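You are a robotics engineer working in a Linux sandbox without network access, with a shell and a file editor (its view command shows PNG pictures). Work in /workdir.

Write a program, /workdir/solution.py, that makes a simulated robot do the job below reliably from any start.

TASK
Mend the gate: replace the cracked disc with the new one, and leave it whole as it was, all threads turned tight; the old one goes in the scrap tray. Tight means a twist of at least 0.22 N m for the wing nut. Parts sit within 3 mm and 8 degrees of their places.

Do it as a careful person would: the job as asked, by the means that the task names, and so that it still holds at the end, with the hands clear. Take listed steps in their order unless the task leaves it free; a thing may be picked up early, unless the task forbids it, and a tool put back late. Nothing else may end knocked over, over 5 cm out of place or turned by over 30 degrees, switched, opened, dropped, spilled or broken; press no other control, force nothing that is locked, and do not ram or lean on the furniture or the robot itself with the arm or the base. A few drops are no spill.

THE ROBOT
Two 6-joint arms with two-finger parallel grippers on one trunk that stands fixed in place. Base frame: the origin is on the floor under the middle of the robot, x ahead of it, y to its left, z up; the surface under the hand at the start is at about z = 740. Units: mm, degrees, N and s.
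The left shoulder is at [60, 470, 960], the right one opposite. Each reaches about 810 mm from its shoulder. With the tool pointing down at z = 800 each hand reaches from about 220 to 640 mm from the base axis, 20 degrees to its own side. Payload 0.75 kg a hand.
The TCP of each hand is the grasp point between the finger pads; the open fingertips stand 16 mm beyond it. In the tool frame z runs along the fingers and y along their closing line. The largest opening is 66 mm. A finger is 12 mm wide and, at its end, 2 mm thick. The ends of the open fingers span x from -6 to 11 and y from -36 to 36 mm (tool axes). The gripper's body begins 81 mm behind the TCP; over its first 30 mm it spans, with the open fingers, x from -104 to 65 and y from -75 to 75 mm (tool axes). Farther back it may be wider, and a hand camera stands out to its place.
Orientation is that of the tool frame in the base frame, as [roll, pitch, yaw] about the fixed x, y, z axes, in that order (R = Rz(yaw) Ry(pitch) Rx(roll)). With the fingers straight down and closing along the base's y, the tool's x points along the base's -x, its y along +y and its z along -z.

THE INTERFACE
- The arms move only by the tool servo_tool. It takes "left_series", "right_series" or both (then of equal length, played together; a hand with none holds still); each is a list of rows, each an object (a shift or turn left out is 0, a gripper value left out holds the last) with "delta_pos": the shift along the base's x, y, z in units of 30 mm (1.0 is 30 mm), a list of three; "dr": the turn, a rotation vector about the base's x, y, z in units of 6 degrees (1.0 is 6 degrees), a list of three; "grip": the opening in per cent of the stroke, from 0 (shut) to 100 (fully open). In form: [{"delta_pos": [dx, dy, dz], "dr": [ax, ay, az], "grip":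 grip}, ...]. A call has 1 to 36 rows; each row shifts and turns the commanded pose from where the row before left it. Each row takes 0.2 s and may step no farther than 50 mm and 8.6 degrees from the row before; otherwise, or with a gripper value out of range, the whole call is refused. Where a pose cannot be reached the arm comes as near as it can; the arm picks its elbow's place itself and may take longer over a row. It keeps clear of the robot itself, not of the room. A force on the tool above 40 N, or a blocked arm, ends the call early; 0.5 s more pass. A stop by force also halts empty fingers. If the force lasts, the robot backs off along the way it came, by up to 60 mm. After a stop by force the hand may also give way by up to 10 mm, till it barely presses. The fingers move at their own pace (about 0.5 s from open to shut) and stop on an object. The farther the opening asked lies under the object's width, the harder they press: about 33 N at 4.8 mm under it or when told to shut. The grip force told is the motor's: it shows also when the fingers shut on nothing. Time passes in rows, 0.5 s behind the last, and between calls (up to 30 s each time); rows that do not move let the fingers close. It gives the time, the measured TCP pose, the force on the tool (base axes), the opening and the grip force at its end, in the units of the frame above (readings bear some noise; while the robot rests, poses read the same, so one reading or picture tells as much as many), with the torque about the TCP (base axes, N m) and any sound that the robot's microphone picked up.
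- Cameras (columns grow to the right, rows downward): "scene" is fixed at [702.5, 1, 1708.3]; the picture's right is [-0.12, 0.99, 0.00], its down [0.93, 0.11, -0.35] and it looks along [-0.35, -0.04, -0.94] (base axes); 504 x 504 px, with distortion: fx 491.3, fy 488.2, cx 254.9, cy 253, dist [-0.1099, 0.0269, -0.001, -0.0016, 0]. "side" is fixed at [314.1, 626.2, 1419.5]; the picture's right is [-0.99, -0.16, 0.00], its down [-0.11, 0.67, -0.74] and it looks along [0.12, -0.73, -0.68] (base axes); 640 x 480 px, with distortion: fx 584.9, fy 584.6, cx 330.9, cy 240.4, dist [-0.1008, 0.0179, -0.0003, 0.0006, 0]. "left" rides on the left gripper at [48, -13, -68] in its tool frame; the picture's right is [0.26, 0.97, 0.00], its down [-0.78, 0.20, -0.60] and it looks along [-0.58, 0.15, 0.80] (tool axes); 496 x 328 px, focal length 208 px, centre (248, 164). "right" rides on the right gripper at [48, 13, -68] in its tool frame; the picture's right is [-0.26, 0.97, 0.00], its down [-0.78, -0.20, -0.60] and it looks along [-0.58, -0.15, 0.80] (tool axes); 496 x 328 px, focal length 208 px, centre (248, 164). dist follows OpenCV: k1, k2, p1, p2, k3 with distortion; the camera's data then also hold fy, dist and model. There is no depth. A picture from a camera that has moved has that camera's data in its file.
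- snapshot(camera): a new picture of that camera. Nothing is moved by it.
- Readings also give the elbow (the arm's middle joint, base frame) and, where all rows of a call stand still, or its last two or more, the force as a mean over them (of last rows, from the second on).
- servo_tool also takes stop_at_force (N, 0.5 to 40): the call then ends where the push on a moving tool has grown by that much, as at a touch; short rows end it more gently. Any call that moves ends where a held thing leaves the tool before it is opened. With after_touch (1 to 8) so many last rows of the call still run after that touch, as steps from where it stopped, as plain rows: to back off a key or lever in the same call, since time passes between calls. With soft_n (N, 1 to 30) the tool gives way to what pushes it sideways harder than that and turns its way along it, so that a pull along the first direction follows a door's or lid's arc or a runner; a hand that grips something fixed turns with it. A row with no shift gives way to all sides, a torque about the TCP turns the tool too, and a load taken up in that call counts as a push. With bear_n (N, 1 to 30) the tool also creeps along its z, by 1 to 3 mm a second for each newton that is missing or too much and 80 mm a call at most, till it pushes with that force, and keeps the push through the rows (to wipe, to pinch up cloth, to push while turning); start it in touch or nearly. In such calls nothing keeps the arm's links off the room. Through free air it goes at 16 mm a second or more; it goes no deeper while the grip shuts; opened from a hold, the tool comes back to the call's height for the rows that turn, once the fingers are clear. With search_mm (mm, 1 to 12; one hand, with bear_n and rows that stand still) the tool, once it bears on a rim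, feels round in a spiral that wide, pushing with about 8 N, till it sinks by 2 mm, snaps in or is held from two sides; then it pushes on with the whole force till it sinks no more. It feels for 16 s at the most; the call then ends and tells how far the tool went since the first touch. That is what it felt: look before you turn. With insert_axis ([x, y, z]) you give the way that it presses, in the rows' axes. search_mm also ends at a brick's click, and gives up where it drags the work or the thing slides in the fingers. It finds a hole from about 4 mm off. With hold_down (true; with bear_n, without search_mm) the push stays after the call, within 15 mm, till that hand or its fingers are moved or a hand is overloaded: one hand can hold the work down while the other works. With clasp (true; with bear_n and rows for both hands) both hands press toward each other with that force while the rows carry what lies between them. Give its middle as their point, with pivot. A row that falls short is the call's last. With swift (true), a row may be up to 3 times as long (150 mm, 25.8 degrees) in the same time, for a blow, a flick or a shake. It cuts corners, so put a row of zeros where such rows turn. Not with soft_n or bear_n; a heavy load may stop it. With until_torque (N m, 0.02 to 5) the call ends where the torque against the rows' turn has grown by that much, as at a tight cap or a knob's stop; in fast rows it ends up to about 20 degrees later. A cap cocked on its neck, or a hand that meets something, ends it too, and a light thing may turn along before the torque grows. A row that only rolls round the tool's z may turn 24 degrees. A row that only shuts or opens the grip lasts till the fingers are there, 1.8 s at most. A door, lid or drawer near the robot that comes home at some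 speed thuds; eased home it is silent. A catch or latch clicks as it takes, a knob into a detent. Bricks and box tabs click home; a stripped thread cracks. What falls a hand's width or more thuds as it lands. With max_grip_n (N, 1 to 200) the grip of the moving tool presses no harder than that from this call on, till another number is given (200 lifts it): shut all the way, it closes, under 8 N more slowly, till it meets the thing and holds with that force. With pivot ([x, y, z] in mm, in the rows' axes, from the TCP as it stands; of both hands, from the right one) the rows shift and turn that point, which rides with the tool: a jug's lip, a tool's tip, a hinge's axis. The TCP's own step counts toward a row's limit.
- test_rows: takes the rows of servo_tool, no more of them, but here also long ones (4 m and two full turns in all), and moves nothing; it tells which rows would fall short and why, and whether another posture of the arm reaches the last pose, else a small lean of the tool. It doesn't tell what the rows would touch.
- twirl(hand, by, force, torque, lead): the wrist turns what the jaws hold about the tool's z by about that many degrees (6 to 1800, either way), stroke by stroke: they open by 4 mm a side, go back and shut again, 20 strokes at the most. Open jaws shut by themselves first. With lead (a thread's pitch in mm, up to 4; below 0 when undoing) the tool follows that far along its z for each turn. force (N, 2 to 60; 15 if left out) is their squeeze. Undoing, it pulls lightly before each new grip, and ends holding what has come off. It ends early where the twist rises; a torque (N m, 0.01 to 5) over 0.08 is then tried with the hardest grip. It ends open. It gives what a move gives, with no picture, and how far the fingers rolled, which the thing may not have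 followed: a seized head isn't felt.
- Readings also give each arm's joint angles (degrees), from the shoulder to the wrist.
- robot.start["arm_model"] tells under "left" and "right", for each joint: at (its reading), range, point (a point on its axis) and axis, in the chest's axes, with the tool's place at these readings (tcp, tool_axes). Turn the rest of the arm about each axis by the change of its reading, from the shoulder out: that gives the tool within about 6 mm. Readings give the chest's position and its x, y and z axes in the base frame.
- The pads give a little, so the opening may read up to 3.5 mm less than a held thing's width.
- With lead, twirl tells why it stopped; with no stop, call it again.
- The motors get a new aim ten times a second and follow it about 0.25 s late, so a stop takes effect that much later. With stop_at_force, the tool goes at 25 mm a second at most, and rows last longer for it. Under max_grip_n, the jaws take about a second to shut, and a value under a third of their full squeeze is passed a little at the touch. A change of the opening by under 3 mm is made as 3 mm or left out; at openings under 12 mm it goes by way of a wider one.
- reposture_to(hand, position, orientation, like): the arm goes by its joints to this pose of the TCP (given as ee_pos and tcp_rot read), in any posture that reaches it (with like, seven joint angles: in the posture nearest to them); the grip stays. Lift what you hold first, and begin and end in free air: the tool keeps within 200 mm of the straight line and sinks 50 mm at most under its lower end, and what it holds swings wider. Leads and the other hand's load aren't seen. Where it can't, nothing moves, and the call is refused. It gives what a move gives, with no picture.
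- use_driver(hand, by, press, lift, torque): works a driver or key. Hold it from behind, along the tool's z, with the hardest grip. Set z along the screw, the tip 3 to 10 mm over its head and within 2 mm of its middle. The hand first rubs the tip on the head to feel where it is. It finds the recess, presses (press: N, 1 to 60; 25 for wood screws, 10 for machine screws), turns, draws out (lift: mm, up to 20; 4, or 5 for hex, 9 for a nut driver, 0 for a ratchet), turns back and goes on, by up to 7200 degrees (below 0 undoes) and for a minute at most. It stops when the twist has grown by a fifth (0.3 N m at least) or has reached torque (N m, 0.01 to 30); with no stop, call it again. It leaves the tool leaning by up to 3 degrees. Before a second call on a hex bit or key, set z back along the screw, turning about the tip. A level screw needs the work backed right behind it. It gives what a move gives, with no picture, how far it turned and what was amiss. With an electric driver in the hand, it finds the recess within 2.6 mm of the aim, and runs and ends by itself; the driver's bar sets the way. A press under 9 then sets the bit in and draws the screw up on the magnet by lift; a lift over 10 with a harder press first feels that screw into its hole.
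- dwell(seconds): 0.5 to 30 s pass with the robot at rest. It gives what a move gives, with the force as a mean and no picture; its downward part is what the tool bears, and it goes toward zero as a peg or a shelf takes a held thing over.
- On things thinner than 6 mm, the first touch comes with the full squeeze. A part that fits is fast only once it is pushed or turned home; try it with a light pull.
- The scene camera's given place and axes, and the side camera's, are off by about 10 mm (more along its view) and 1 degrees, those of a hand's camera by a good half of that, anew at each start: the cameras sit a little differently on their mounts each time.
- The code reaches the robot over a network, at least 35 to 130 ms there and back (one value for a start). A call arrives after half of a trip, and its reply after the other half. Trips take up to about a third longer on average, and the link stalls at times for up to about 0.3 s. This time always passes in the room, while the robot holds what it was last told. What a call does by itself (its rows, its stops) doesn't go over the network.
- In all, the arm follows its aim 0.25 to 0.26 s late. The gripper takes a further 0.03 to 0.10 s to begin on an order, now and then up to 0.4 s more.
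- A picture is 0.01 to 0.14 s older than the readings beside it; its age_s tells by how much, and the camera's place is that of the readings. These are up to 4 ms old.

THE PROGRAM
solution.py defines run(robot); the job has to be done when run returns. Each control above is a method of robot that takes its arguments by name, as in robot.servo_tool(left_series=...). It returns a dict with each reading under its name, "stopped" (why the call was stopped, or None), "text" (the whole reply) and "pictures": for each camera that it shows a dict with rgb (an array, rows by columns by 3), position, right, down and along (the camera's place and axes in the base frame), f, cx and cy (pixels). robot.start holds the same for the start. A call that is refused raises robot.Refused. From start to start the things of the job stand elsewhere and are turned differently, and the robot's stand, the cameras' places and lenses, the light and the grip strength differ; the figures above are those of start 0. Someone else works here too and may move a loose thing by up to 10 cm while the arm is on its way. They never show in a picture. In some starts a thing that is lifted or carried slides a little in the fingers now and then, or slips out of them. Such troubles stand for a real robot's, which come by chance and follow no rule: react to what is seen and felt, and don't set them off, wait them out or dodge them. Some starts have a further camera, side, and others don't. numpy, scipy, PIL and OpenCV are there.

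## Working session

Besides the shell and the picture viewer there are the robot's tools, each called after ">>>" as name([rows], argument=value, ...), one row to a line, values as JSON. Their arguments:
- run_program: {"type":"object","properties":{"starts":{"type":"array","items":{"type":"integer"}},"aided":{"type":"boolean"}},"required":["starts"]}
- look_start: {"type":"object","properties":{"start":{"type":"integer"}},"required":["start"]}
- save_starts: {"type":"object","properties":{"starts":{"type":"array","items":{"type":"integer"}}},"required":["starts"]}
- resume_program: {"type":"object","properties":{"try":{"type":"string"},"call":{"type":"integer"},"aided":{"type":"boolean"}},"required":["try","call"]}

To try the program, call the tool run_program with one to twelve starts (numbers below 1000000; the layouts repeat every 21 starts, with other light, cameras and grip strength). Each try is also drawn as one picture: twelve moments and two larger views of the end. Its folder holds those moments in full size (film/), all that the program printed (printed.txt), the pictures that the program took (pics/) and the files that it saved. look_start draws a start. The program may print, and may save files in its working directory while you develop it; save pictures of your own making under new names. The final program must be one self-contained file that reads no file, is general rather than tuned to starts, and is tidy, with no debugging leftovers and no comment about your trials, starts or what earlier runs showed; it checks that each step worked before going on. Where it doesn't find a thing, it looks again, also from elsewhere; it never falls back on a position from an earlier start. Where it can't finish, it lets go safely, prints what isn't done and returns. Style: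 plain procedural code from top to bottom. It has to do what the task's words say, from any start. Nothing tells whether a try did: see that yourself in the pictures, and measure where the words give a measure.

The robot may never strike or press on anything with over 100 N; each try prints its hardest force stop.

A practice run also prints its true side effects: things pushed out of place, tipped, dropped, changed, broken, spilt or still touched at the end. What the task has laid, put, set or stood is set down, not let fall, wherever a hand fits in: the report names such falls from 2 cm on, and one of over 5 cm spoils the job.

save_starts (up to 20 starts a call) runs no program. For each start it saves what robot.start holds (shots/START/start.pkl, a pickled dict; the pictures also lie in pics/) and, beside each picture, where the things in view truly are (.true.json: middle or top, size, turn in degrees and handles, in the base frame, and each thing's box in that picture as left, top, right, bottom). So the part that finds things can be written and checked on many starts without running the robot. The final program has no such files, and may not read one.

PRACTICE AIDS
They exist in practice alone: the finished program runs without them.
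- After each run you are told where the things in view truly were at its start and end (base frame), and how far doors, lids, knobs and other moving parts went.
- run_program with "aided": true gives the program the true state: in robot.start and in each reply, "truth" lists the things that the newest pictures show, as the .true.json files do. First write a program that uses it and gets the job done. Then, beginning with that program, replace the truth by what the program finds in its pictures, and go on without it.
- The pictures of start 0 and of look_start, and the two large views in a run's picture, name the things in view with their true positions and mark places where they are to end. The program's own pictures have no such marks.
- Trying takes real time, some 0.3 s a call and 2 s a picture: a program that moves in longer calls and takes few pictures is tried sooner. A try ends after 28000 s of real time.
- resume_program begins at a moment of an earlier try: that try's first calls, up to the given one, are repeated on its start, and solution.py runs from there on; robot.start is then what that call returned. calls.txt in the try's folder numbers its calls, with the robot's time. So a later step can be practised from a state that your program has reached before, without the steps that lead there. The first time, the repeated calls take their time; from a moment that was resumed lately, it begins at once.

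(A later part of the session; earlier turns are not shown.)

>>> run_program(starts=[600000,600001,600002,600003,600004,600005,600006,600007,600008,600009,600010,600011])

```text
start 600000: the program ran to its end; ended at 742 s after 657 calls; force stops 0; side effects: none; picture: runs/052_start600000/film.png
truly, at the start (base frame, mm): nuc end panel middle [483.0, -158.0, 763.0], turned -88.0 degrees; new disc middle [533.0, 101.0, 749.0], turned 146.0 degrees; spacer middle [481.0, -77.0, 768.0], turned -88.0 degrees; wing nut middle [481.0, -77.0, 786.0], turned -88.0 degrees; cracked disc middle [481.0, -77.0, 766.0], turned -88.0 degrees; scrap top [525.0, -395.0, 744.0], turned -90.0 degrees; scrap tray middle [525.0, -395.0, 755.0], turned -90.0 degrees; entrance gate leaflet middle [762.0, -168.0, 873.0], turned -78.0 degrees
truly, at the end (base frame, mm): nuc end panel middle [477.0, -159.0, 763.0], turned -85.0 degrees; new disc middle [470.0, -79.0, 766.0], turned -84.0 degrees; spacer middle [470.0, -78.0, 768.0], turned -122.0 degrees; wing nut middle [470.0, -79.0, 786.0], turned -84.0 degrees; cracked disc middle [527.0, -395.0, 753.0], turned -75.0 degrees; scrap top [525.0, -395.0, 744.0], turned -90.0 degrees; scrap tray middle [525.0, -395.0, 755.0], turned -90.0 degrees; honey section middle [420.0, -765.0, 794.0], turned -88.0 degrees; honey section middle [508.0, -769.0, 794.0], turned -91.0 degrees; honey section middle [596.0, -765.0, 794.0], turned -89.0 degrees
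The gate is mended.

start 600001: the program ran to its end; ended at 705 s after 653 calls; force stops 0; side effects: none; picture: runs/052_start600001/film.png
truly, at the start (base frame, mm): nuc end panel middle [392.0, -62.0, 763.0], turned -81.0 degrees; new disc middle [429.0, 149.0, 749.0], turned -103.0 degrees; spacer middle [380.0, 18.0, 768.0], turned -81.0 degrees; wing nut middle [380.0, 18.0, 786.0], turned -81.0 degrees; cracked disc middle [380.0, 18.0, 766.0], turned -81.0 degrees; scrap top [375.0, -345.0, 744.0], turned -90.0 degrees; scrap tray middle [375.0, -345.0, 755.0], turned -90.0 degrees; entrance gate leaflet middle [733.0, -7.0, 873.0], turned -98.0 degrees
truly, at the end (base frame, mm): nuc end panel middle [391.0, -54.0, 763.0], turned -81.0 degrees; new disc middle [378.0, 26.0, 766.0], turned -83.0 degrees; spacer middle [378.0, 26.0, 768.0], turned -89.0 degrees; wing nut middle [378.0, 26.0, 786.0], turned -79.0 degrees; cracked disc middle [377.0, -346.0, 753.0], turned -59.0 degrees; scrap top [375.0, -345.0, 744.0], turned -90.0 degrees; scrap tray middle [375.0, -345.0, 755.0], turned -90.0 degrees; honey section middle [358.0, -719.0, 794.0], turned -91.0 degrees; honey section middle [270.0, -715.0, 794.0], turned -88.0 degrees; honey section middle [446.0, -715.0, 794.0], turned -89.0 degrees; honey section middle [534.0, -719.0, 794.0], turned -92.0 degrees
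The gate is mended.

start 600002: the program ran to its end; ended at 742 s after 680 calls; force stops 0; side effects: none; picture: runs/052_start600002/film.png
truly, at the start (base frame, mm): nuc end panel middle [372.0, -118.0, 763.0], turned -95.0 degrees; new disc middle [571.0, 71.0, 749.0], turned 44.0 degrees; spacer middle [379.0, -37.0, 768.0], turned -95.0 degrees; wing nut middle [379.0, -37.0, 786.0], turned -95.0 degrees; cracked disc middle [379.0, -37.0, 766.0], turned -95.0 degrees; scrap top [425.0, -345.0, 744.0], turned -90.0 degrees; scrap tray middle [425.0, -345.0, 755.0], turned -90.0 degrees
truly, at the end (base frame, mm): nuc end panel middle [367.0, -121.0, 763.0], turned -97.0 degrees; new disc middle [377.0, -41.0, 766.0], turned -97.0 degrees; spacer middle [378.0, -42.0, 768.0], turned -93.0 degrees; wing nut middle [377.0, -41.0, 786.0], turned 84.0 degrees; cracked disc middle [425.0, -347.0, 753.0], turned -75.0 degrees; scrap top [425.0, -345.0, 744.0], turned -90.0 degrees; scrap tray middle [425.0, -345.0, 755.0], turned -90.0 degrees; honey section middle [320.0, -715.0, 794.0], turned -88.0 degrees; honey section middle [408.0, -719.0, 794.0], turned -91.0 degrees; honey section middle [496.0, -715.0, 794.0], turned -89.0 degrees; honey section middle [584.0, -719.0, 794.0], turned -92.0 degrees
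The gate is mended.

start 600003: the program ran to its end; ended at 759 s after 645 calls; force stops 0; side effects: none; picture: runs/052_start600003/film.png
truly, at the start (base frame, mm): nuc end panel middle [411.0, 60.0, 763.0], turned -95.0 degrees; new disc middle [509.0, 262.0, 749.0], turned -4.0 degrees; spacer middle [418.0, 140.0, 768.0], turned -95.0 degrees; wing nut middle [418.0, 140.0, 786.0], turned -95.0 degrees; cracked disc middle [418.0, 140.0, 766.0], turned -95.0 degrees; scrap top [425.0, -195.0, 744.0], turned -90.0 degrees; scrap tray middle [425.0, -195.0, 755.0], turned -90.0 degrees; entrance gate leaflet middle [745.0, -7.0, 873.0], turned -83.0 degrees
truly, at the end (base frame, mm): nuc end panel middle [411.0, 59.0, 763.0], turned -97.0 degrees; new disc middle [421.0, 140.0, 766.0], turned -97.0 degrees; spacer middle [420.0, 140.0, 768.0], turned -108.0 degrees; wing nut middle [421.0, 140.0, 786.0], turned -94.0 degrees; cracked disc middle [426.0, -197.0, 753.0], turned -61.0 degrees; scrap top [425.0, -195.0, 744.0], turned -90.0 degrees; honey section middle [320.0, -565.0, 794.0], turned -88.0 degrees; honey section middle [408.0, -569.0, 794.0], turned -91.0 degrees; honey section middle [496.0, -565.0, 794.0], turned -89.0 degrees; honey section middle [584.0, -569.0, 794.0], turned -92.0 degrees; scrap tray middle [425.0, -195.0, 755.0], turned -90.0 degrees; section crate middle [496.0, -790.0, 777.0], turned -90.0 degrees
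The gate is mended.

start 600004: the program ran to its end; ended at 732 s after 658 calls; force stops 0; side effects: none; picture: runs/052_start600004/film.png
truly, at the start (base frame, mm): nuc end panel middle [488.0, 23.0, 763.0], turned -81.0 degrees; new disc middle [514.0, 288.0, 749.0], turned -102.0 degrees; spacer middle [475.0, 103.0, 768.0], turned -81.0 degrees; wing nut middle [475.0, 103.0, 786.0], turned -81.0 degrees; cracked disc middle [475.0, 103.0, 766.0], turned -81.0 degrees; scrap top [425.0, -245.0, 744.0], turned -90.0 degrees; scrap tray middle [425.0, -245.0, 755.0], turned -90.0 degrees
truly, at the end (base frame, mm): nuc end panel middle [480.0, 30.0, 763.0], turned -85.0 degrees; new disc middle [474.0, 111.0, 766.0], turned -87.0 degrees; spacer middle [473.0, 111.0, 768.0], turned -93.0 degrees; wing nut middle [473.0, 111.0, 786.0], turned -96.0 degrees; cracked disc middle [426.0, -243.0, 753.0], turned -60.0 degrees; scrap top [425.0, -245.0, 744.0], turned -90.0 degrees; honey section middle [320.0, -615.0, 794.0], turned -88.0 degrees; honey section middle [408.0, -619.0, 794.0], turned -91.0 degrees; honey section middle [496.0, -615.0, 794.0], turned -89.0 degrees; honey section middle [584.0, -619.0, 794.0], turned -92.0 degrees; scrap tray middle [425.0, -245.0, 755.0], turned -90.0 degrees
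The gate is mended.

start 600005: the program ran to its end; ended at 693 s after 631 calls; force stops 0; side effects: none; picture: runs/052_start600005/film.png
truly, at the start (base frame, mm): nuc end panel middle [358.0, 6.0, 763.0], turned -96.0 degrees; new disc middle [399.0, 227.0, 749.0], turned -51.0 degrees; spacer middle [367.0, 86.0, 768.0], turned -96.0 degrees; wing nut middle [367.0, 86.0, 786.0], turned -96.0 degrees; cracked disc middle [367.0, 86.0, 766.0], turned -96.0 degrees; scrap top [375.0, -345.0, 744.0], turned -90.0 degrees; scrap tray middle [375.0, -345.0, 755.0], turned -90.0 degrees; entrance gate leaflet middle [720.0, -76.0, 873.0], turned -92.0 degrees
truly, at the end (base frame, mm): nuc end panel middle [353.0, 16.0, 763.0], turned -96.0 degrees; new disc middle [362.0, 96.0, 766.0], turned -96.0 degrees; spacer middle [362.0, 96.0, 768.0], turned -97.0 degrees; wing nut middle [362.0, 96.0, 786.0], turned -97.0 degrees; cracked disc middle [375.0, -344.0, 753.0], turned -30.0 degrees; scrap top [375.0, -345.0, 744.0], turned -90.0 degrees; scrap tray middle [375.0, -345.0, 755.0], turned -90.0 degrees; honey section middle [358.0, -719.0, 794.0], turned -91.0 degrees; honey section middle [270.0, -715.0, 794.0], turned -88.0 degrees; honey section middle [446.0, -715.0, 794.0], turned -89.0 degrees; honey section middle [534.0, -719.0, 794.0], turned -92.0 degrees
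The gate is mended.

start 600006: the program ran to its end; ended at 695 s after 643 calls; force stops 0; side effects: none; picture: runs/052_start600006/film.png
truly, at the start (base frame, mm): nuc end panel middle [421.0, -50.0, 763.0], turned -84.0 degrees; new disc middle [570.0, 177.0, 749.0], turned 108.0 degrees; spacer middle [412.0, 31.0, 768.0], turned -84.0 degrees; wing nut middle [412.0, 31.0, 786.0], turned -84.0 degrees; cracked disc middle [412.0, 31.0, 766.0], turned -84.0 degrees; scrap top [425.0, -295.0, 744.0], turned -90.0 degrees; scrap tray middle [425.0, -295.0, 755.0], turned -90.0 degrees
truly, at the end (base frame, mm): nuc end panel middle [424.0, -41.0, 763.0], turned -83.0 degrees; new disc middle [414.0, 39.0, 766.0], turned -84.0 degrees; spacer middle [414.0, 39.0, 768.0], turned -83.0 degrees; wing nut middle [414.0, 39.0, 786.0], turned -78.0 degrees; cracked disc middle [427.0, -295.0, 753.0], turned -44.0 degrees; scrap top [425.0, -295.0, 744.0], turned -90.0 degrees; honey section middle [320.0, -665.0, 794.0], turned -88.0 degrees; honey section middle [408.0, -669.0, 794.0], turned -91.0 degrees; honey section middle [496.0, -665.0, 794.0], turned -89.0 degrees; scrap tray middle [425.0, -295.0, 755.0], turned -90.0 degrees; honey section middle [584.0, -669.0, 794.0], turned -92.0 degrees
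The gate is mended.

start 600007: the program ran to its end; ended at 788 s after 702 calls; force stops 0; side effects: none; picture: runs/052_start600007/film.png
truly, at the start (base frame, mm): nuc end panel middle [473.0, -140.0, 763.0], turned -98.0 degrees; new disc middle [460.0, 132.0, 749.0], turned 32.0 degrees; spacer middle [485.0, -60.0, 768.0], turned -98.0 degrees; wing nut middle [485.0, -60.0, 786.0], turned -98.0 degrees; cracked disc middle [485.0, -60.0, 766.0], turned -98.0 degrees; scrap top [475.0, -395.0, 744.0], turned -90.0 degrees; scrap tray middle [475.0, -395.0, 755.0], turned -90.0 degrees
truly, at the end (base frame, mm): nuc end panel middle [475.0, -144.0, 763.0], turned -98.0 degrees; new disc middle [487.0, -64.0, 766.0], turned -99.0 degrees; spacer middle [486.0, -64.0, 768.0], turned -81.0 degrees; wing nut middle [486.0, -64.0, 786.0], turned 81.0 degrees; cracked disc middle [476.0, -398.0, 753.0], turned -75.0 degrees; scrap top [475.0, -395.0, 744.0], turned -90.0 degrees; scrap tray middle [475.0, -395.0, 755.0], turned -90.0 degrees; honey section middle [370.0, -765.0, 794.0], turned -88.0 degrees; honey section middle [458.0, -769.0, 794.0], turned -91.0 degrees; honey section middle [546.0, -765.0, 794.0], turned -89.0 degrees
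The gate is mended.

start 600008: the program ran to its end; ended at 759 s after 673 calls; force stops 0; side effects: none; picture: runs/052_start600008/film.png
truly, at the start (base frame, mm): nuc end panel middle [429.0, -39.0, 763.0], turned -70.0 degrees; new disc middle [671.0, 187.0, 749.0], turned -59.0 degrees; spacer middle [401.0, 37.0, 768.0], turned -70.0 degrees; wing nut middle [401.0, 37.0, 786.0], turned -70.0 degrees; cracked disc middle [401.0, 37.0, 766.0], turned -70.0 degrees; scrap top [425.0, -295.0, 744.0], turned -90.0 degrees; scrap tray middle [425.0, -295.0, 755.0], turned -90.0 degrees
truly, at the end (base frame, mm): nuc end panel middle [420.0, -32.0, 763.0], turned -73.0 degrees; new disc middle [396.0, 45.0, 766.0], turned -73.0 degrees; spacer middle [396.0, 45.0, 768.0], turned -72.0 degrees; wing nut middle [396.0, 45.0, 786.0], turned -70.0 degrees; cracked disc middle [425.0, -293.0, 753.0], turned -63.0 degrees; scrap top [425.0, -295.0, 744.0], turned -90.0 degrees; honey section middle [320.0, -665.0, 794.0], turned -88.0 degrees; honey section middle [408.0, -669.0, 794.0], turned -91.0 degrees; honey section middle [496.0, -665.0, 794.0], turned -89.0 degrees; scrap tray middle [425.0, -295.0, 755.0], turned -90.0 degrees; honey section middle [584.0, -669.0, 794.0], turned -92.0 degrees
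The gate is mended.

start 600009: the program ran to its end; ended at 737 s after 643 calls; force stops 0; side effects: none; picture: runs/052_start600009/film.png
truly, at the start (base frame, mm): nuc end panel middle [409.0, -24.0, 763.0], turned -95.0 degrees; new disc middle [411.0, 173.0, 749.0], turned -98.0 degrees; spacer middle [415.0, 57.0, 768.0], turned -95.0 degrees; wing nut middle [415.0, 57.0, 786.0], turned -95.0 degrees; cracked disc middle [415.0, 57.0, 766.0], turned -95.0 degrees; scrap top [425.0, -245.0, 744.0], turned -90.0 degrees; scrap tray middle [425.0, -245.0, 755.0], turned -90.0 degrees; entrance gate leaflet middle [771.0, 75.0, 873.0], turned -106.0 degrees
truly, at the end (base frame, mm): nuc end panel middle [410.0, -22.0, 763.0], turned -93.0 degrees; new disc middle [414.0, 59.0, 766.0], turned -94.0 degrees; spacer middle [415.0, 59.0, 768.0], turned -91.0 degrees; wing nut middle [414.0, 59.0, 786.0], turned -88.0 degrees; cracked disc middle [424.0, -246.0, 753.0], turned -59.0 degrees; scrap top [425.0, -245.0, 744.0], turned -90.0 degrees; honey section middle [320.0, -615.0, 794.0], turned -88.0 degrees; honey section middle [408.0, -619.0, 794.0], turned -91.0 degrees; honey section middle [496.0, -615.0, 794.0], turned -89.0 degrees; honey section middle [584.0, -619.0, 794.0], turned -92.0 degrees; scrap tray middle [425.0, -245.0, 755.0], turned -90.0 degrees
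The gate is mended.

start 600010: the program ran to its end; ended at 743 s after 668 calls; force stops 0; side effects: none; picture: runs/052_start600010/film.png
truly, at the start (base frame, mm): nuc end panel middle [464.0, 45.0, 763.0], turned -58.0 degrees; new disc middle [535.0, 285.0, 749.0], turned -12.0 degrees; spacer middle [421.0, 114.0, 768.0], turned -58.0 degrees; wing nut middle [421.0, 114.0, 786.0], turned -58.0 degrees; cracked disc middle [421.0, 114.0, 766.0], turned -58.0 degrees; scrap top [425.0, -195.0, 744.0], turned -90.0 degrees; scrap tray middle [425.0, -195.0, 755.0], turned -90.0 degrees
truly, at the end (base frame, mm): nuc end panel middle [456.0, 44.0, 763.0], turned -56.0 degrees; new disc middle [411.0, 112.0, 766.0], turned -56.0 degrees; spacer middle [411.0, 112.0, 768.0], turned -56.0 degrees; wing nut middle [411.0, 112.0, 786.0], turned -59.0 degrees; cracked disc middle [427.0, -194.0, 753.0], turned -60.0 degrees; scrap top [425.0, -195.0, 744.0], turned -90.0 degrees; honey section middle [320.0, -565.0, 794.0], turned -88.0 degrees; honey section middle [408.0, -569.0, 794.0], turned -91.0 degrees; honey section middle [496.0, -565.0, 794.0], turned -89.0 degrees; honey section middle [584.0, -569.0, 794.0], turned -92.0 degrees; scrap tray middle [425.0, -195.0, 755.0], turned -90.0 degrees; section crate middle [496.0, -790.0, 777.0], turned -90.0 degrees
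The gate is mended.

start 600011: the program ran to its end; ended at 731 s after 651 calls; force stops 0; side effects: none; picture: runs/052_start600011/film.png
truly, at the start (base frame, mm): nuc end panel middle [401.0, -151.0, 763.0], turned -81.0 degrees; new disc middle [382.0, 111.0, 749.0], turned -80.0 degrees; spacer middle [389.0, -71.0, 768.0], turned -81.0 degrees; wing nut middle [389.0, -71.0, 786.0], turned -81.0 degrees; cracked disc middle [389.0, -71.0, 766.0], turned -81.0 degrees; scrap top [375.0, -395.0, 744.0], turned -90.0 degrees; scrap tray middle [375.0, -395.0, 755.0], turned -90.0 degrees; entrance gate leaflet middle [695.0, -51.0, 873.0], turned -106.0 degrees
truly, at the end (base frame, mm): nuc end panel middle [404.0, -165.0, 763.0], turned -81.0 degrees; new disc middle [392.0, -85.0, 766.0], turned -82.0 degrees; spacer middle [392.0, -85.0, 768.0], turned -83.0 degrees; wing nut middle [392.0, -85.0, 786.0], turned -78.0 degrees; cracked disc middle [376.0, -394.0, 753.0], turned -62.0 degrees; scrap top [375.0, -395.0, 744.0], turned -90.0 degrees; scrap tray middle [375.0, -395.0, 755.0], turned -90.0 degrees; honey section middle [270.0, -765.0, 794.0], turned -88.0 degrees; honey section middle [358.0, -769.0, 794.0], turned -91.0 degrees; honey section middle [446.0, -765.0, 794.0], turned -89.0 degrees; honey section middle [534.0, -769.0, 794.0], turned -92.0 degrees
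The gate is mended.
```

```bash
cd /workdir; md5sum solution.py w/final_v2.py; wc -l solution.py
```

```text
85d26799422e2f660fc81915d82f8212  solution.py
85d26799422e2f660fc81915d82f8212  w/final_v2.py
1601 solution.py
```

>>> run_program(starts=[600012,600013,600014,600015,600016,600017,600018,600019,600020,600021,600022,600023], aided=false)

```text
start 600012: the program ran to its end; ended at 718 s after 661 calls; force stops 0; side effects: none; picture: runs/053_start600012/film.png
truly, at the start (base frame, mm): nuc end panel middle [427.0, -33.0, 763.0], turned -95.0 degrees; new disc middle [547.0, 228.0, 749.0], turned -72.0 degrees; spacer middle [434.0, 48.0, 768.0], turned -95.0 degrees; wing nut middle [434.0, 48.0, 786.0], turned -95.0 degrees; cracked disc middle [434.0, 48.0, 766.0], turned -95.0 degrees; scrap top [425.0, -295.0, 744.0], turned -90.0 degrees; scrap tray middle [425.0, -295.0, 755.0], turned -90.0 degrees
truly, at the end (base frame, mm): nuc end panel middle [427.0, -26.0, 763.0], turned -90.0 degrees; new disc middle [427.0, 54.0, 766.0], turned -90.0 degrees; spacer middle [426.0, 55.0, 768.0], turned -94.0 degrees; wing nut middle [427.0, 55.0, 786.0], turned -89.0 degrees; cracked disc middle [425.0, -296.0, 753.0], turned -59.0 degrees; scrap top [425.0, -295.0, 744.0], turned -90.0 degrees; honey section middle [320.0, -665.0, 794.0], turned -88.0 degrees; honey section middle [408.0, -669.0, 794.0], turned -91.0 degrees; honey section middle [496.0, -665.0, 794.0], turned -89.0 degrees; scrap tray middle [425.0, -295.0, 755.0], turned -90.0 degrees; honey section middle [584.0, -669.0, 794.0], turned -92.0 degrees
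The gate is mended.

start 600013: the program ran to its end; ended at 812 s after 694 calls; force stops 0; side effects: none; picture: runs/053_start600013/film.png
truly, at the start (base frame, mm): nuc end panel middle [364.0, -39.0, 763.0], turned -89.0 degrees; new disc middle [534.0, 87.0, 749.0], turned -24.0 degrees; spacer middle [363.0, 42.0, 768.0], turned -89.0 degrees; wing nut middle [363.0, 42.0, 786.0], turned -89.0 degrees; cracked disc middle [363.0, 42.0, 766.0], turned -89.0 degrees; scrap top [425.0, -295.0, 744.0], turned -90.0 degrees; scrap tray middle [425.0, -295.0, 755.0], turned -90.0 degrees; entrance gate leaflet middle [747.0, -77.0, 873.0], turned -79.0 degrees
truly, at the end (base frame, mm): nuc end panel middle [364.0, -24.0, 763.0], turned -95.0 degrees; new disc middle [370.0, 57.0, 766.0], turned -95.0 degrees; spacer middle [371.0, 57.0, 768.0], turned -92.0 degrees; wing nut middle [371.0, 57.0, 786.0], turned -96.0 degrees; cracked disc middle [429.0, -294.0, 753.0], turned -59.0 degrees; scrap top [425.0, -295.0, 744.0], turned -90.0 degrees; honey section middle [320.0, -665.0, 794.0], turned -88.0 degrees; honey section middle [408.0, -669.0, 794.0], turned -91.0 degrees; honey section middle [496.0, -665.0, 794.0], turned -89.0 degrees; scrap tray middle [425.0, -295.0, 755.0], turned -90.0 degrees; honey section middle [584.0, -669.0, 794.0], turned -92.0 degrees
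The gate is mended.

start 600014: the program ran to its end; ended at 783 s after 731 calls; force stops 0; side effects: none; picture: runs/053_start600014/film.png
truly, at the start (base frame, mm): nuc end panel middle [347.0, -119.0, 763.0], turned -100.0 degrees; new disc middle [471.0, 100.0, 749.0], turned -4.0 degrees; spacer middle [361.0, -39.0, 768.0], turned -100.0 degrees; wing nut middle [361.0, -39.0, 786.0], turned -100.0 degrees; cracked disc middle [361.0, -39.0, 766.0], turned -100.0 degrees; scrap top [375.0, -345.0, 744.0], turned -90.0 degrees; scrap tray middle [375.0, -345.0, 755.0], turned -90.0 degrees; honey section middle [446.0, -715.0, 794.0], turned -89.0 degrees; honey section middle [358.0, -719.0, 794.0], turned -91.0 degrees; entrance gate leaflet middle [707.0, -145.0, 873.0], turned -102.0 degrees; honey section middle [534.0, -719.0, 794.0], turned -92.0 degrees; honey section middle [270.0, -715.0, 794.0], turned -88.0 degrees
truly, at the end (base frame, mm): nuc end panel middle [349.0, -124.0, 763.0], turned -97.0 degrees; new disc middle [359.0, -44.0, 766.0], turned -99.0 degrees; spacer middle [358.0, -44.0, 768.0], turned -100.0 degrees; wing nut middle [359.0, -44.0, 786.0], turned -93.0 degrees; cracked disc middle [376.0, -344.0, 753.0], turned -89.0 degrees; scrap top [375.0, -345.0, 744.0], turned -90.0 degrees; scrap tray middle [375.0, -345.0, 755.0], turned -90.0 degrees; honey section middle [358.0, -719.0, 794.0], turned -91.0 degrees; honey section middle [270.0, -715.0, 794.0], turned -88.0 degrees; honey section middle [446.0, -715.0, 794.0], turned -89.0 degrees; honey section middle [534.0, -719.0, 794.0], turned -92.0 degrees
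The gate is mended.

start 600015: the program ran to its end; ended at 702 s after 620 calls; force stops 0; side effects: none; picture: runs/053_start600015/film.png
truly, at the start (base frame, mm): nuc end panel middle [441.0, -35.0, 763.0], turned -78.0 degrees; new disc middle [525.0, 226.0, 749.0], turned -111.0 degrees; spacer middle [424.0, 45.0, 768.0], turned -78.0 degrees; wing nut middle [424.0, 45.0, 786.0], turned -78.0 degrees; cracked disc middle [424.0, 45.0, 766.0], turned -78.0 degrees; scrap top [425.0, -295.0, 744.0], turned -90.0 degrees; scrap tray middle [425.0, -295.0, 755.0], turned -90.0 degrees
truly, at the end (base frame, mm): nuc end panel middle [446.0, -36.0, 763.0], turned -77.0 degrees; new disc middle [428.0, 42.0, 766.0], turned -77.0 degrees; spacer middle [428.0, 42.0, 768.0], turned -102.0 degrees; wing nut middle [427.0, 43.0, 786.0], turned -76.0 degrees; cracked disc middle [424.0, -295.0, 753.0], turned -60.0 degrees; scrap top [425.0, -295.0, 744.0], turned -90.0 degrees; honey section middle [320.0, -665.0, 794.0], turned -88.0 degrees; honey section middle [408.0, -669.0, 794.0], turned -91.0 degrees; honey section middle [496.0, -665.0, 794.0], turned -89.0 degrees; scrap tray middle [425.0, -295.0, 755.0], turned -90.0 degrees; honey section middle [584.0, -669.0, 794.0], turned -92.0 degrees
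The gate is mended.

start 600016: the program ran to its end; ended at 741 s after 644 calls; force stops 0; side effects: none; picture: runs/053_start600016/film.png
truly, at the start (base frame, mm): nuc end panel middle [425.0, -13.0, 763.0], turned -93.0 degrees; new disc middle [599.0, 155.0, 749.0], turned 89.0 degrees; spacer middle [429.0, 68.0, 768.0], turned -93.0 degrees; wing nut middle [429.0, 68.0, 786.0], turned -93.0 degrees; cracked disc middle [429.0, 68.0, 766.0], turned -93.0 degrees; scrap top [475.0, -245.0, 744.0], turned -90.0 degrees; scrap tray middle [475.0, -245.0, 755.0], turned -90.0 degrees
truly, at the end (base frame, mm): nuc end panel middle [425.0, -9.0, 763.0], turned -92.0 degrees; new disc middle [428.0, 72.0, 766.0], turned -92.0 degrees; spacer middle [428.0, 72.0, 768.0], turned -91.0 degrees; wing nut middle [428.0, 72.0, 786.0], turned -92.0 degrees; cracked disc middle [476.0, -243.0, 753.0], turned -76.0 degrees; scrap top [475.0, -245.0, 744.0], turned -90.0 degrees; honey section middle [370.0, -615.0, 794.0], turned -88.0 degrees; honey section middle [458.0, -619.0, 794.0], turned -91.0 degrees; honey section middle [546.0, -615.0, 794.0], turned -89.0 degrees; scrap tray middle [475.0, -245.0, 755.0], turned -90.0 degrees; honey section middle [634.0, -619.0, 794.0], turned -92.0 degrees
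The gate is mended.

start 600017: the program ran to its end; ended at 744 s after 659 calls; force stops 0; side effects: none; picture: runs/053_start600017/film.png
truly, at the start (base frame, mm): nuc end panel middle [441.0, 3.0, 763.0], turned -78.0 degrees; new disc middle [397.0, 283.0, 749.0], turned 106.0 degrees; spacer middle [423.0, 82.0, 768.0], turned -78.0 degrees; wing nut middle [423.0, 82.0, 786.0], turned -78.0 degrees; cracked disc middle [423.0, 82.0, 766.0], turned -78.0 degrees; scrap top [425.0, -295.0, 744.0], turned -90.0 degrees; scrap tray middle [425.0, -295.0, 755.0], turned -90.0 degrees
truly, at the end (base frame, mm): nuc end panel middle [440.0, 2.0, 763.0], turned -73.0 degrees; new disc middle [416.0, 80.0, 766.0], turned -72.0 degrees; spacer middle [416.0, 80.0, 768.0], turned -98.0 degrees; wing nut middle [416.0, 80.0, 786.0], turned -85.0 degrees; cracked disc middle [428.0, -294.0, 753.0], turned -62.0 degrees; scrap top [425.0, -295.0, 744.0], turned -90.0 degrees; honey section middle [320.0, -665.0, 794.0], turned -88.0 degrees; honey section middle [408.0, -669.0, 794.0], turned -91.0 degrees; honey section middle [496.0, -665.0, 794.0], turned -89.0 degrees; scrap tray middle [425.0, -295.0, 755.0], turned -90.0 degrees; honey section middle [584.0, -669.0, 794.0], turned -92.0 degrees
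The gate is mended.

start 600018: the program ran to its end; ended at 813 s after 708 calls; force stops 0; side effects: none; picture: runs/053_start600018/film.png
truly, at the start (base frame, mm): nuc end panel middle [462.0, 32.0, 763.0], turned -104.0 degrees; new disc middle [499.0, 268.0, 749.0], turned -44.0 degrees; spacer middle [481.0, 110.0, 768.0], turned -104.0 degrees; wing nut middle [481.0, 110.0, 786.0], turned -104.0 degrees; cracked disc middle [481.0, 110.0, 766.0], turned -104.0 degrees; scrap top [425.0, -295.0, 744.0], turned -90.0 degrees; scrap tray middle [425.0, -295.0, 755.0], turned -90.0 degrees
truly, at the end (base frame, mm): nuc end panel middle [467.0, 31.0, 763.0], turned -101.0 degrees; new disc middle [483.0, 110.0, 766.0], turned -102.0 degrees; spacer middle [484.0, 111.0, 768.0], turned -96.0 degrees; wing nut middle [484.0, 111.0, 786.0], turned -96.0 degrees; cracked disc middle [427.0, -296.0, 753.0], turned -43.0 degrees; scrap top [425.0, -295.0, 744.0], turned -90.0 degrees; honey section middle [320.0, -665.0, 794.0], turned -88.0 degrees; honey section middle [408.0, -669.0, 794.0], turned -91.0 degrees; honey section middle [496.0, -665.0, 794.0], turned -89.0 degrees; scrap tray middle [425.0, -295.0, 755.0], turned -90.0 degrees; honey section middle [584.0, -669.0, 794.0], turned -92.0 degrees
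The gate is mended.

start 600019: the program ran to its end; ended at 787 s after 668 calls; force stops 0; side effects: none; picture: runs/053_start600019/film.png
truly, at the start (base frame, mm): nuc end panel middle [454.0, -112.0, 763.0], turned -89.0 degrees; new disc middle [504.0, 154.0, 749.0], turned 70.0 degrees; spacer middle [454.0, -31.0, 768.0], turned -89.0 degrees; wing nut middle [454.0, -31.0, 786.0], turned -89.0 degrees; cracked disc middle [454.0, -31.0, 766.0], turned -89.0 degrees; scrap tray middle [475.0, -345.0, 755.0], turned -90.0 degrees
truly, at the end (base frame, mm): nuc end panel middle [450.0, -119.0, 763.0], turned -92.0 degrees; new disc middle [454.0, -37.0, 766.0], turned -92.0 degrees; spacer middle [453.0, -38.0, 768.0], turned -93.0 degrees; wing nut middle [453.0, -38.0, 786.0], turned -86.0 degrees; cracked disc middle [477.0, -342.0, 753.0], turned -76.0 degrees; scrap top [475.0, -345.0, 744.0], turned -90.0 degrees; honey section middle [370.0, -715.0, 794.0], turned -88.0 degrees; scrap tray middle [475.0, -345.0, 755.0], turned -90.0 degrees; honey section middle [458.0, -719.0, 794.0], turned -91.0 degrees; honey section middle [546.0, -715.0, 794.0], turned -89.0 degrees; honey section middle [634.0, -719.0, 794.0], turned -92.0 degrees
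The gate is mended.

start 600020: the program ran to its end; ended at 719 s after 662 calls; force stops 0; side effects: none; picture: runs/053_start600020/film.png
truly, at the start (base frame, mm): nuc end panel middle [337.0, -76.0, 763.0], turned -100.0 degrees; new disc middle [535.0, 66.0, 749.0], turned -5.0 degrees; spacer middle [351.0, 3.0, 768.0], turned -100.0 degrees; wing nut middle [351.0, 3.0, 786.0], turned -100.0 degrees; cracked disc middle [351.0, 3.0, 766.0], turned -100.0 degrees; scrap top [375.0, -395.0, 744.0], turned -90.0 degrees; scrap tray middle [375.0, -395.0, 755.0], turned -90.0 degrees; entrance gate leaflet middle [744.0, -170.0, 873.0], turned -94.0 degrees
truly, at the end (base frame, mm): nuc end panel middle [337.0, -88.0, 763.0], turned -100.0 degrees; new disc middle [352.0, -9.0, 766.0], turned -101.0 degrees; spacer middle [352.0, -9.0, 768.0], turned -139.0 degrees; wing nut middle [352.0, -9.0, 786.0], turned -131.0 degrees; cracked disc middle [377.0, -395.0, 753.0], turned -90.0 degrees; scrap top [375.0, -395.0, 744.0], turned -90.0 degrees; scrap tray middle [375.0, -395.0, 755.0], turned -90.0 degrees; honey section middle [358.0, -769.0, 794.0], turned -91.0 degrees; honey section middle [270.0, -765.0, 794.0], turned -88.0 degrees; honey section middle [446.0, -765.0, 794.0], turned -89.0 degrees; honey section middle [534.0, -769.0, 794.0], turned -92.0 degrees
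The gate is mended.

start 600021: the program ran to its end; ended at 739 s after 655 calls; force stops 0; side effects: none; picture: runs/053_start600021/film.png
truly, at the start (base frame, mm): nuc end panel middle [483.0, -158.0, 763.0], turned -88.0 degrees; new disc middle [533.0, 101.0, 749.0], turned 146.0 degrees; spacer middle [481.0, -77.0, 768.0], turned -88.0 degrees; wing nut middle [481.0, -77.0, 786.0], turned -88.0 degrees; cracked disc middle [481.0, -77.0, 766.0], turned -88.0 degrees; scrap top [525.0, -395.0, 744.0], turned -90.0 degrees; scrap tray middle [525.0, -395.0, 755.0], turned -90.0 degrees; entrance gate leaflet middle [762.0, -168.0, 873.0], turned -78.0 degrees
truly, at the end (base frame, mm): nuc end panel middle [474.0, -161.0, 763.0], turned -89.0 degrees; new disc middle [473.0, -80.0, 766.0], turned -89.0 degrees; spacer middle [472.0, -81.0, 768.0], turned -72.0 degrees; wing nut middle [473.0, -80.0, 786.0], turned -82.0 degrees; cracked disc middle [525.0, -394.0, 753.0], turned -76.0 degrees; scrap top [525.0, -395.0, 744.0], turned -90.0 degrees; scrap tray middle [525.0, -395.0, 755.0], turned -90.0 degrees; honey section middle [420.0, -765.0, 794.0], turned -88.0 degrees; honey section middle [508.0, -769.0, 794.0], turned -91.0 degrees; honey section middle [596.0, -765.0, 794.0], turned -89.0 degrees
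The gate is mended.

start 600022: the program ran to its end; ended at 748 s after 655 calls; force stops 0; side effects: none; picture: runs/053_start600022/film.png
truly, at the start (base frame, mm): nuc end panel middle [392.0, -62.0, 763.0], turned -81.0 degrees; new disc middle [429.0, 149.0, 749.0], turned -103.0 degrees; spacer middle [380.0, 18.0, 768.0], turned -81.0 degrees; wing nut middle [380.0, 18.0, 786.0], turned -81.0 degrees; cracked disc middle [380.0, 18.0, 766.0], turned -81.0 degrees; scrap top [375.0, -345.0, 744.0], turned -90.0 degrees; scrap tray middle [375.0, -345.0, 755.0], turned -90.0 degrees; entrance gate leaflet middle [733.0, -7.0, 873.0], turned -99.0 degrees
truly, at the end (base frame, mm): nuc end panel middle [389.0, -57.0, 763.0], turned -80.0 degrees; new disc middle [375.0, 24.0, 766.0], turned -80.0 degrees; spacer middle [376.0, 23.0, 768.0], turned -76.0 degrees; wing nut middle [376.0, 23.0, 786.0], turned -75.0 degrees; cracked disc middle [373.0, -347.0, 753.0], turned -60.0 degrees; scrap top [375.0, -345.0, 744.0], turned -90.0 degrees; scrap tray middle [375.0, -345.0, 755.0], turned -90.0 degrees; honey section middle [358.0, -719.0, 794.0], turned -91.0 degrees; honey section middle [270.0, -715.0, 794.0], turned -88.0 degrees; honey section middle [446.0, -715.0, 794.0], turned -89.0 degrees; honey section middle [534.0, -719.0, 794.0], turned -92.0 degrees
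The gate is mended.

start 600023: the program ran to its end; ended at 757 s after 688 calls; force stops 0; side effects: none; picture: runs/053_start600023/film.png
truly, at the start (base frame, mm): nuc end panel middle [372.0, -118.0, 763.0], turned -95.0 degrees; new disc middle [571.0, 71.0, 749.0], turned 44.0 degrees; spacer middle [379.0, -37.0, 768.0], turned -95.0 degrees; wing nut middle [379.0, -37.0, 786.0], turned -95.0 degrees; cracked disc middle [379.0, -37.0, 766.0], turned -95.0 degrees; scrap top [425.0, -345.0, 744.0], turned -90.0 degrees; scrap tray middle [425.0, -345.0, 755.0], turned -90.0 degrees
truly, at the end (base frame, mm): nuc end panel middle [381.0, -133.0, 763.0], turned -91.0 degrees; new disc middle [383.0, -52.0, 766.0], turned -92.0 degrees; spacer middle [383.0, -52.0, 768.0], turned -115.0 degrees; wing nut middle [383.0, -52.0, 786.0], turned 84.0 degrees; cracked disc middle [425.0, -345.0, 753.0], turned -73.0 degrees; scrap top [425.0, -345.0, 744.0], turned -90.0 degrees; scrap tray middle [425.0, -345.0, 755.0], turned -90.0 degrees; honey section middle [320.0, -715.0, 794.0], turned -88.0 degrees; honey section middle [408.0, -719.0, 794.0], turned -91.0 degrees; honey section middle [496.0, -715.0, 794.0], turned -89.0 degrees; honey section middle [584.0, -719.0, 794.0], turned -92.0 degrees
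The gate is mended.
```

View /workdir/runs/053_start600020/film.png

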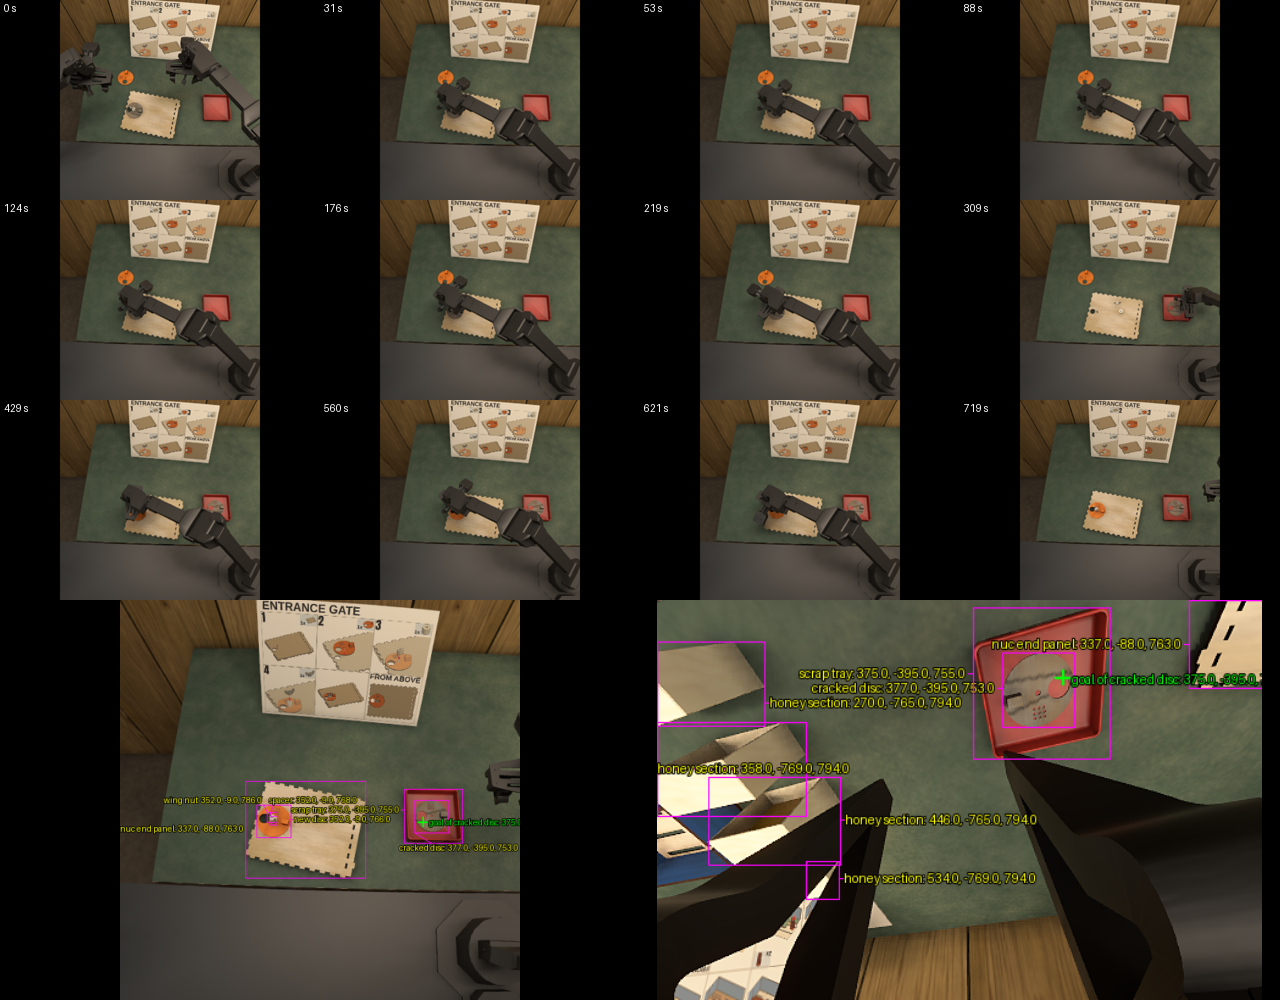

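```bash
cd /workdir; ls runs/053_start600020; cat runs/053_start600020/printed.txt; tail -40 runs/053_start600020/calls.txt | cut -c1-260; grep -n "^def " solution.py
```

```text
calls.txt
film
film.png
pics
printed.txt
solution.py
The gate is mended.
623 679.3 s servo_tool
624 680.1 s servo_tool
625 680.8 s servo_tool
626 681.6 s servo_tool
627 682.3 s servo_tool
628 683.2 s servo_tool
629 683.9 s servo_tool
630 684.7 s servo_tool
631 685.6 s servo_tool
632 686.6 s servo_tool
633 687.3 s servo_tool
634 688.1 s servo_tool
635 688.1 s snapshot
636 690.9 s servo_tool
637 692.0 s servo_tool
638 692.8 s servo_tool
639 694.1 s servo_tool
640 695.5 s servo_tool
641 696.2 s servo_tool
642 697.0 s servo_tool
643 697.7 s servo_tool
644 698.6 s servo_tool
645 699.3 s servo_tool
646 700.3 s servo_tool
647 701.1 s servo_tool
648 701.9 s servo_tool
649 703.2 s servo_tool
650 704.0 s servo_tool
651 704.7 s servo_tool
652 705.5 s servo_tool
653 706.3 s servo_tool
654 707.3 s servo_tool
655 709.3 s servo_tool
656 710.0 s servo_tool
657 712.6 s servo_tool
658 713.4 s servo_tool
659 713.4 s snapshot
660 716.3 s servo_tool
661 717.0 s servo_tool
662 719.0 s reposture_to
42:def frame(rotation=np.eye(3), place=(0, 0, 0)):
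48:def frames(rotations, places):
54:def rot(vector):
58:def flat(x, y, z, yaw=0.0):
62:def inv(pose):
66:def carry(pose, points):
70:def carry_all(poses, points):
74:def raised(pose, height):
78:def heading(pose):
82:def wrap(angle, period=360.0):
86:def offset(start, goal):
92:def nudge(step):
96:def upright(x, y, z, yaw):
103:def forward(arm, angles):
115:def solve(arm, pose, angles, point=TIP, kept=(), bounded=True):
134:def posture(arm, pose):
141:def home(arm, pose):
146:def read_pose(reply, hand):
151:def make_arm(hand, start):
175:def bend(arm):
180:def joints(arm):
184:def tool(arm):
188:def panel():
193:def on_panel(pose):
199:def note(reply):
209:def send(arm, rows, gap=None):
225:def rows_to(arm, aim):
233:def aim_for(arm, angles, lead):
240:def lead_now(arm):
245:def drive(arm, postures, gap=None, insist=1.0):
258:def relax(arm, leads=(1, 0, 1, 1, 1, 1)):
263:def swing_to(arm, goal):
272:def glide(arm, goal, point=TIP, pace=4.0, level=0.0, tilt=2.0, insist=1.0):
295:def settle(arm, goal, point=TIP, within=0.7, level=2.0, tries=12):
306:def press(arm, force):
313:def roll(arm, by, pace=23.0):
321:def grip(arm, gap):
329:def told_camera(picture):
334:def project(picture, pose, points):
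347:def sample(image, pixels):
352:def soften(image, sigma=0.6):
356:def clear_view(arm, picture, gap):
370:def polygon(corners, z=0.0, spacing=3.3):
380:def panel_outline():
396:def finger_outline(gap):
408:def edge_normals(picture, pose, outline):
416:def hunt_edges(picture, image, clear, pose, outline, slide, sway, steep):
435:def fit_edges(picture, image, clear, pose, outline, spread, reaches=(4, 3, 2, 2, 2), least=6.0):
465:def find_mount(arm, picture):
481:def look(arm):
488:def camera(arm):
492:def shift_panel(state):
501:def update_state(arm, seen, slide):
523:def sight_panel(arm, picture, slides=(0, 5)):
548:def tube(x, y, bottom, top, radius, count, hole=False):
561:def prism(profile, thickness, spacing):
577:def disc_shape():
583:def spacer_shape():
587:def nut_shape():
594:def tray_shape():
598:def edge_field(picture):
609:def edge_support(picture, field, poses, shape):
623:def fit_shape(picture, pose, shape, reach, pivot=np.eye(4), count=2500):
643:def make_thing(name, shape, period, pinch=(0, 0, 0), width=0.0, seat=0.0):
650:def hide_held(arm, picture):
659:def check_hold(arm, picture):
674:def watch(arm, slides=(0, 5)):
684:def spot(arm, thing, picture, reach=4.0, turn=15.0, rise=1.5, least=LEAST_QUALITY):
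703:def map_pixels(picture, eye, height):
708:def overhead(picture, height):
713:def oblong(length, width, yaw, size):
719:def tints(image):
725:def is_red(image):
730:def is_orange(image):
735:def map_panel(picture):
754:def map_thing(picture, thing):
772:def spot_tray(arm, picture):
788:def map_bare(picture, board):
797:def survey(wanted):
826:def cells(points):
832:def beyond_panel(points):
837:def relief(without):
846:def hand_points(gap):
854:def nearest_arm(pose):
858:def strain(arm, poses):
872:def effort(arm, poses, grasp, heights):
882:def make_grasp(part, way, lean):
889:def free_places(part, heights):
910:def plan(part, goals, finals, direct):
941:def choose(arm, poses, costs):
949:def travel(arm, goal, gap=None):
974:def viewpoint(arm, target, height, turn=0.0):
984:def retire(arm, aside=ASIDE):
998:def find_panel(arm):
1022:def call(arm):
1030:def scan(arm, thing, picture):
1051:def search(arm, thing):
1073:def watch_panel(arm):
1084:def carried(arm):
1088:def on_stud(part):
1092:def seated(part):
1098:def is_elsewhere(part, expected):
1103:def lift(arm, height):
1113:def take(arm, part, grasp):
1134:def release(arm, height):
1141:def draw_off(arm):
1163:def set_down(arm, pose):
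1175:def put_down(arm, pose):
1183:def park(arm):
1192:def tray_goals():
1196:def lay_in_tray(arm, end):
1215:def hole(arm):
1220:def hole_to(arm, place, height, yaw):
1225:def sinking(arm):
1230:def approach(arm, height):
1236:def astray(arm):
1240:def is_threaded(arm):
1244:def line_up(arm, yaw):
1264:def slide_down(arm, yaw):
1287:def thread_on(arm, end):
1303:def draw_nearer(disc):
1328:def make_trip(part, goals, finals, deliver=None):
1370:def wrist_roll(arm):
1374:def twist(arm):
1378:def over_stud(arm, height, turn):
1382:def grip_nut(arm, sense):
1410:def leave_nut(arm, sense):
1423:def ease_out(arm):
1440:def undo_nut(arm):
1459:def do_up_nut(arm):
1486:def gate_is_whole(arm):
1499:def seat_goals(part):
1503:def put_aside(part):
1515:def scrap(part):
1524:def put_on(part):
1533:def prepare(robot):
1555:def mend(todo):
1574:def withdraw(arm):
1589:def run(robot):
```

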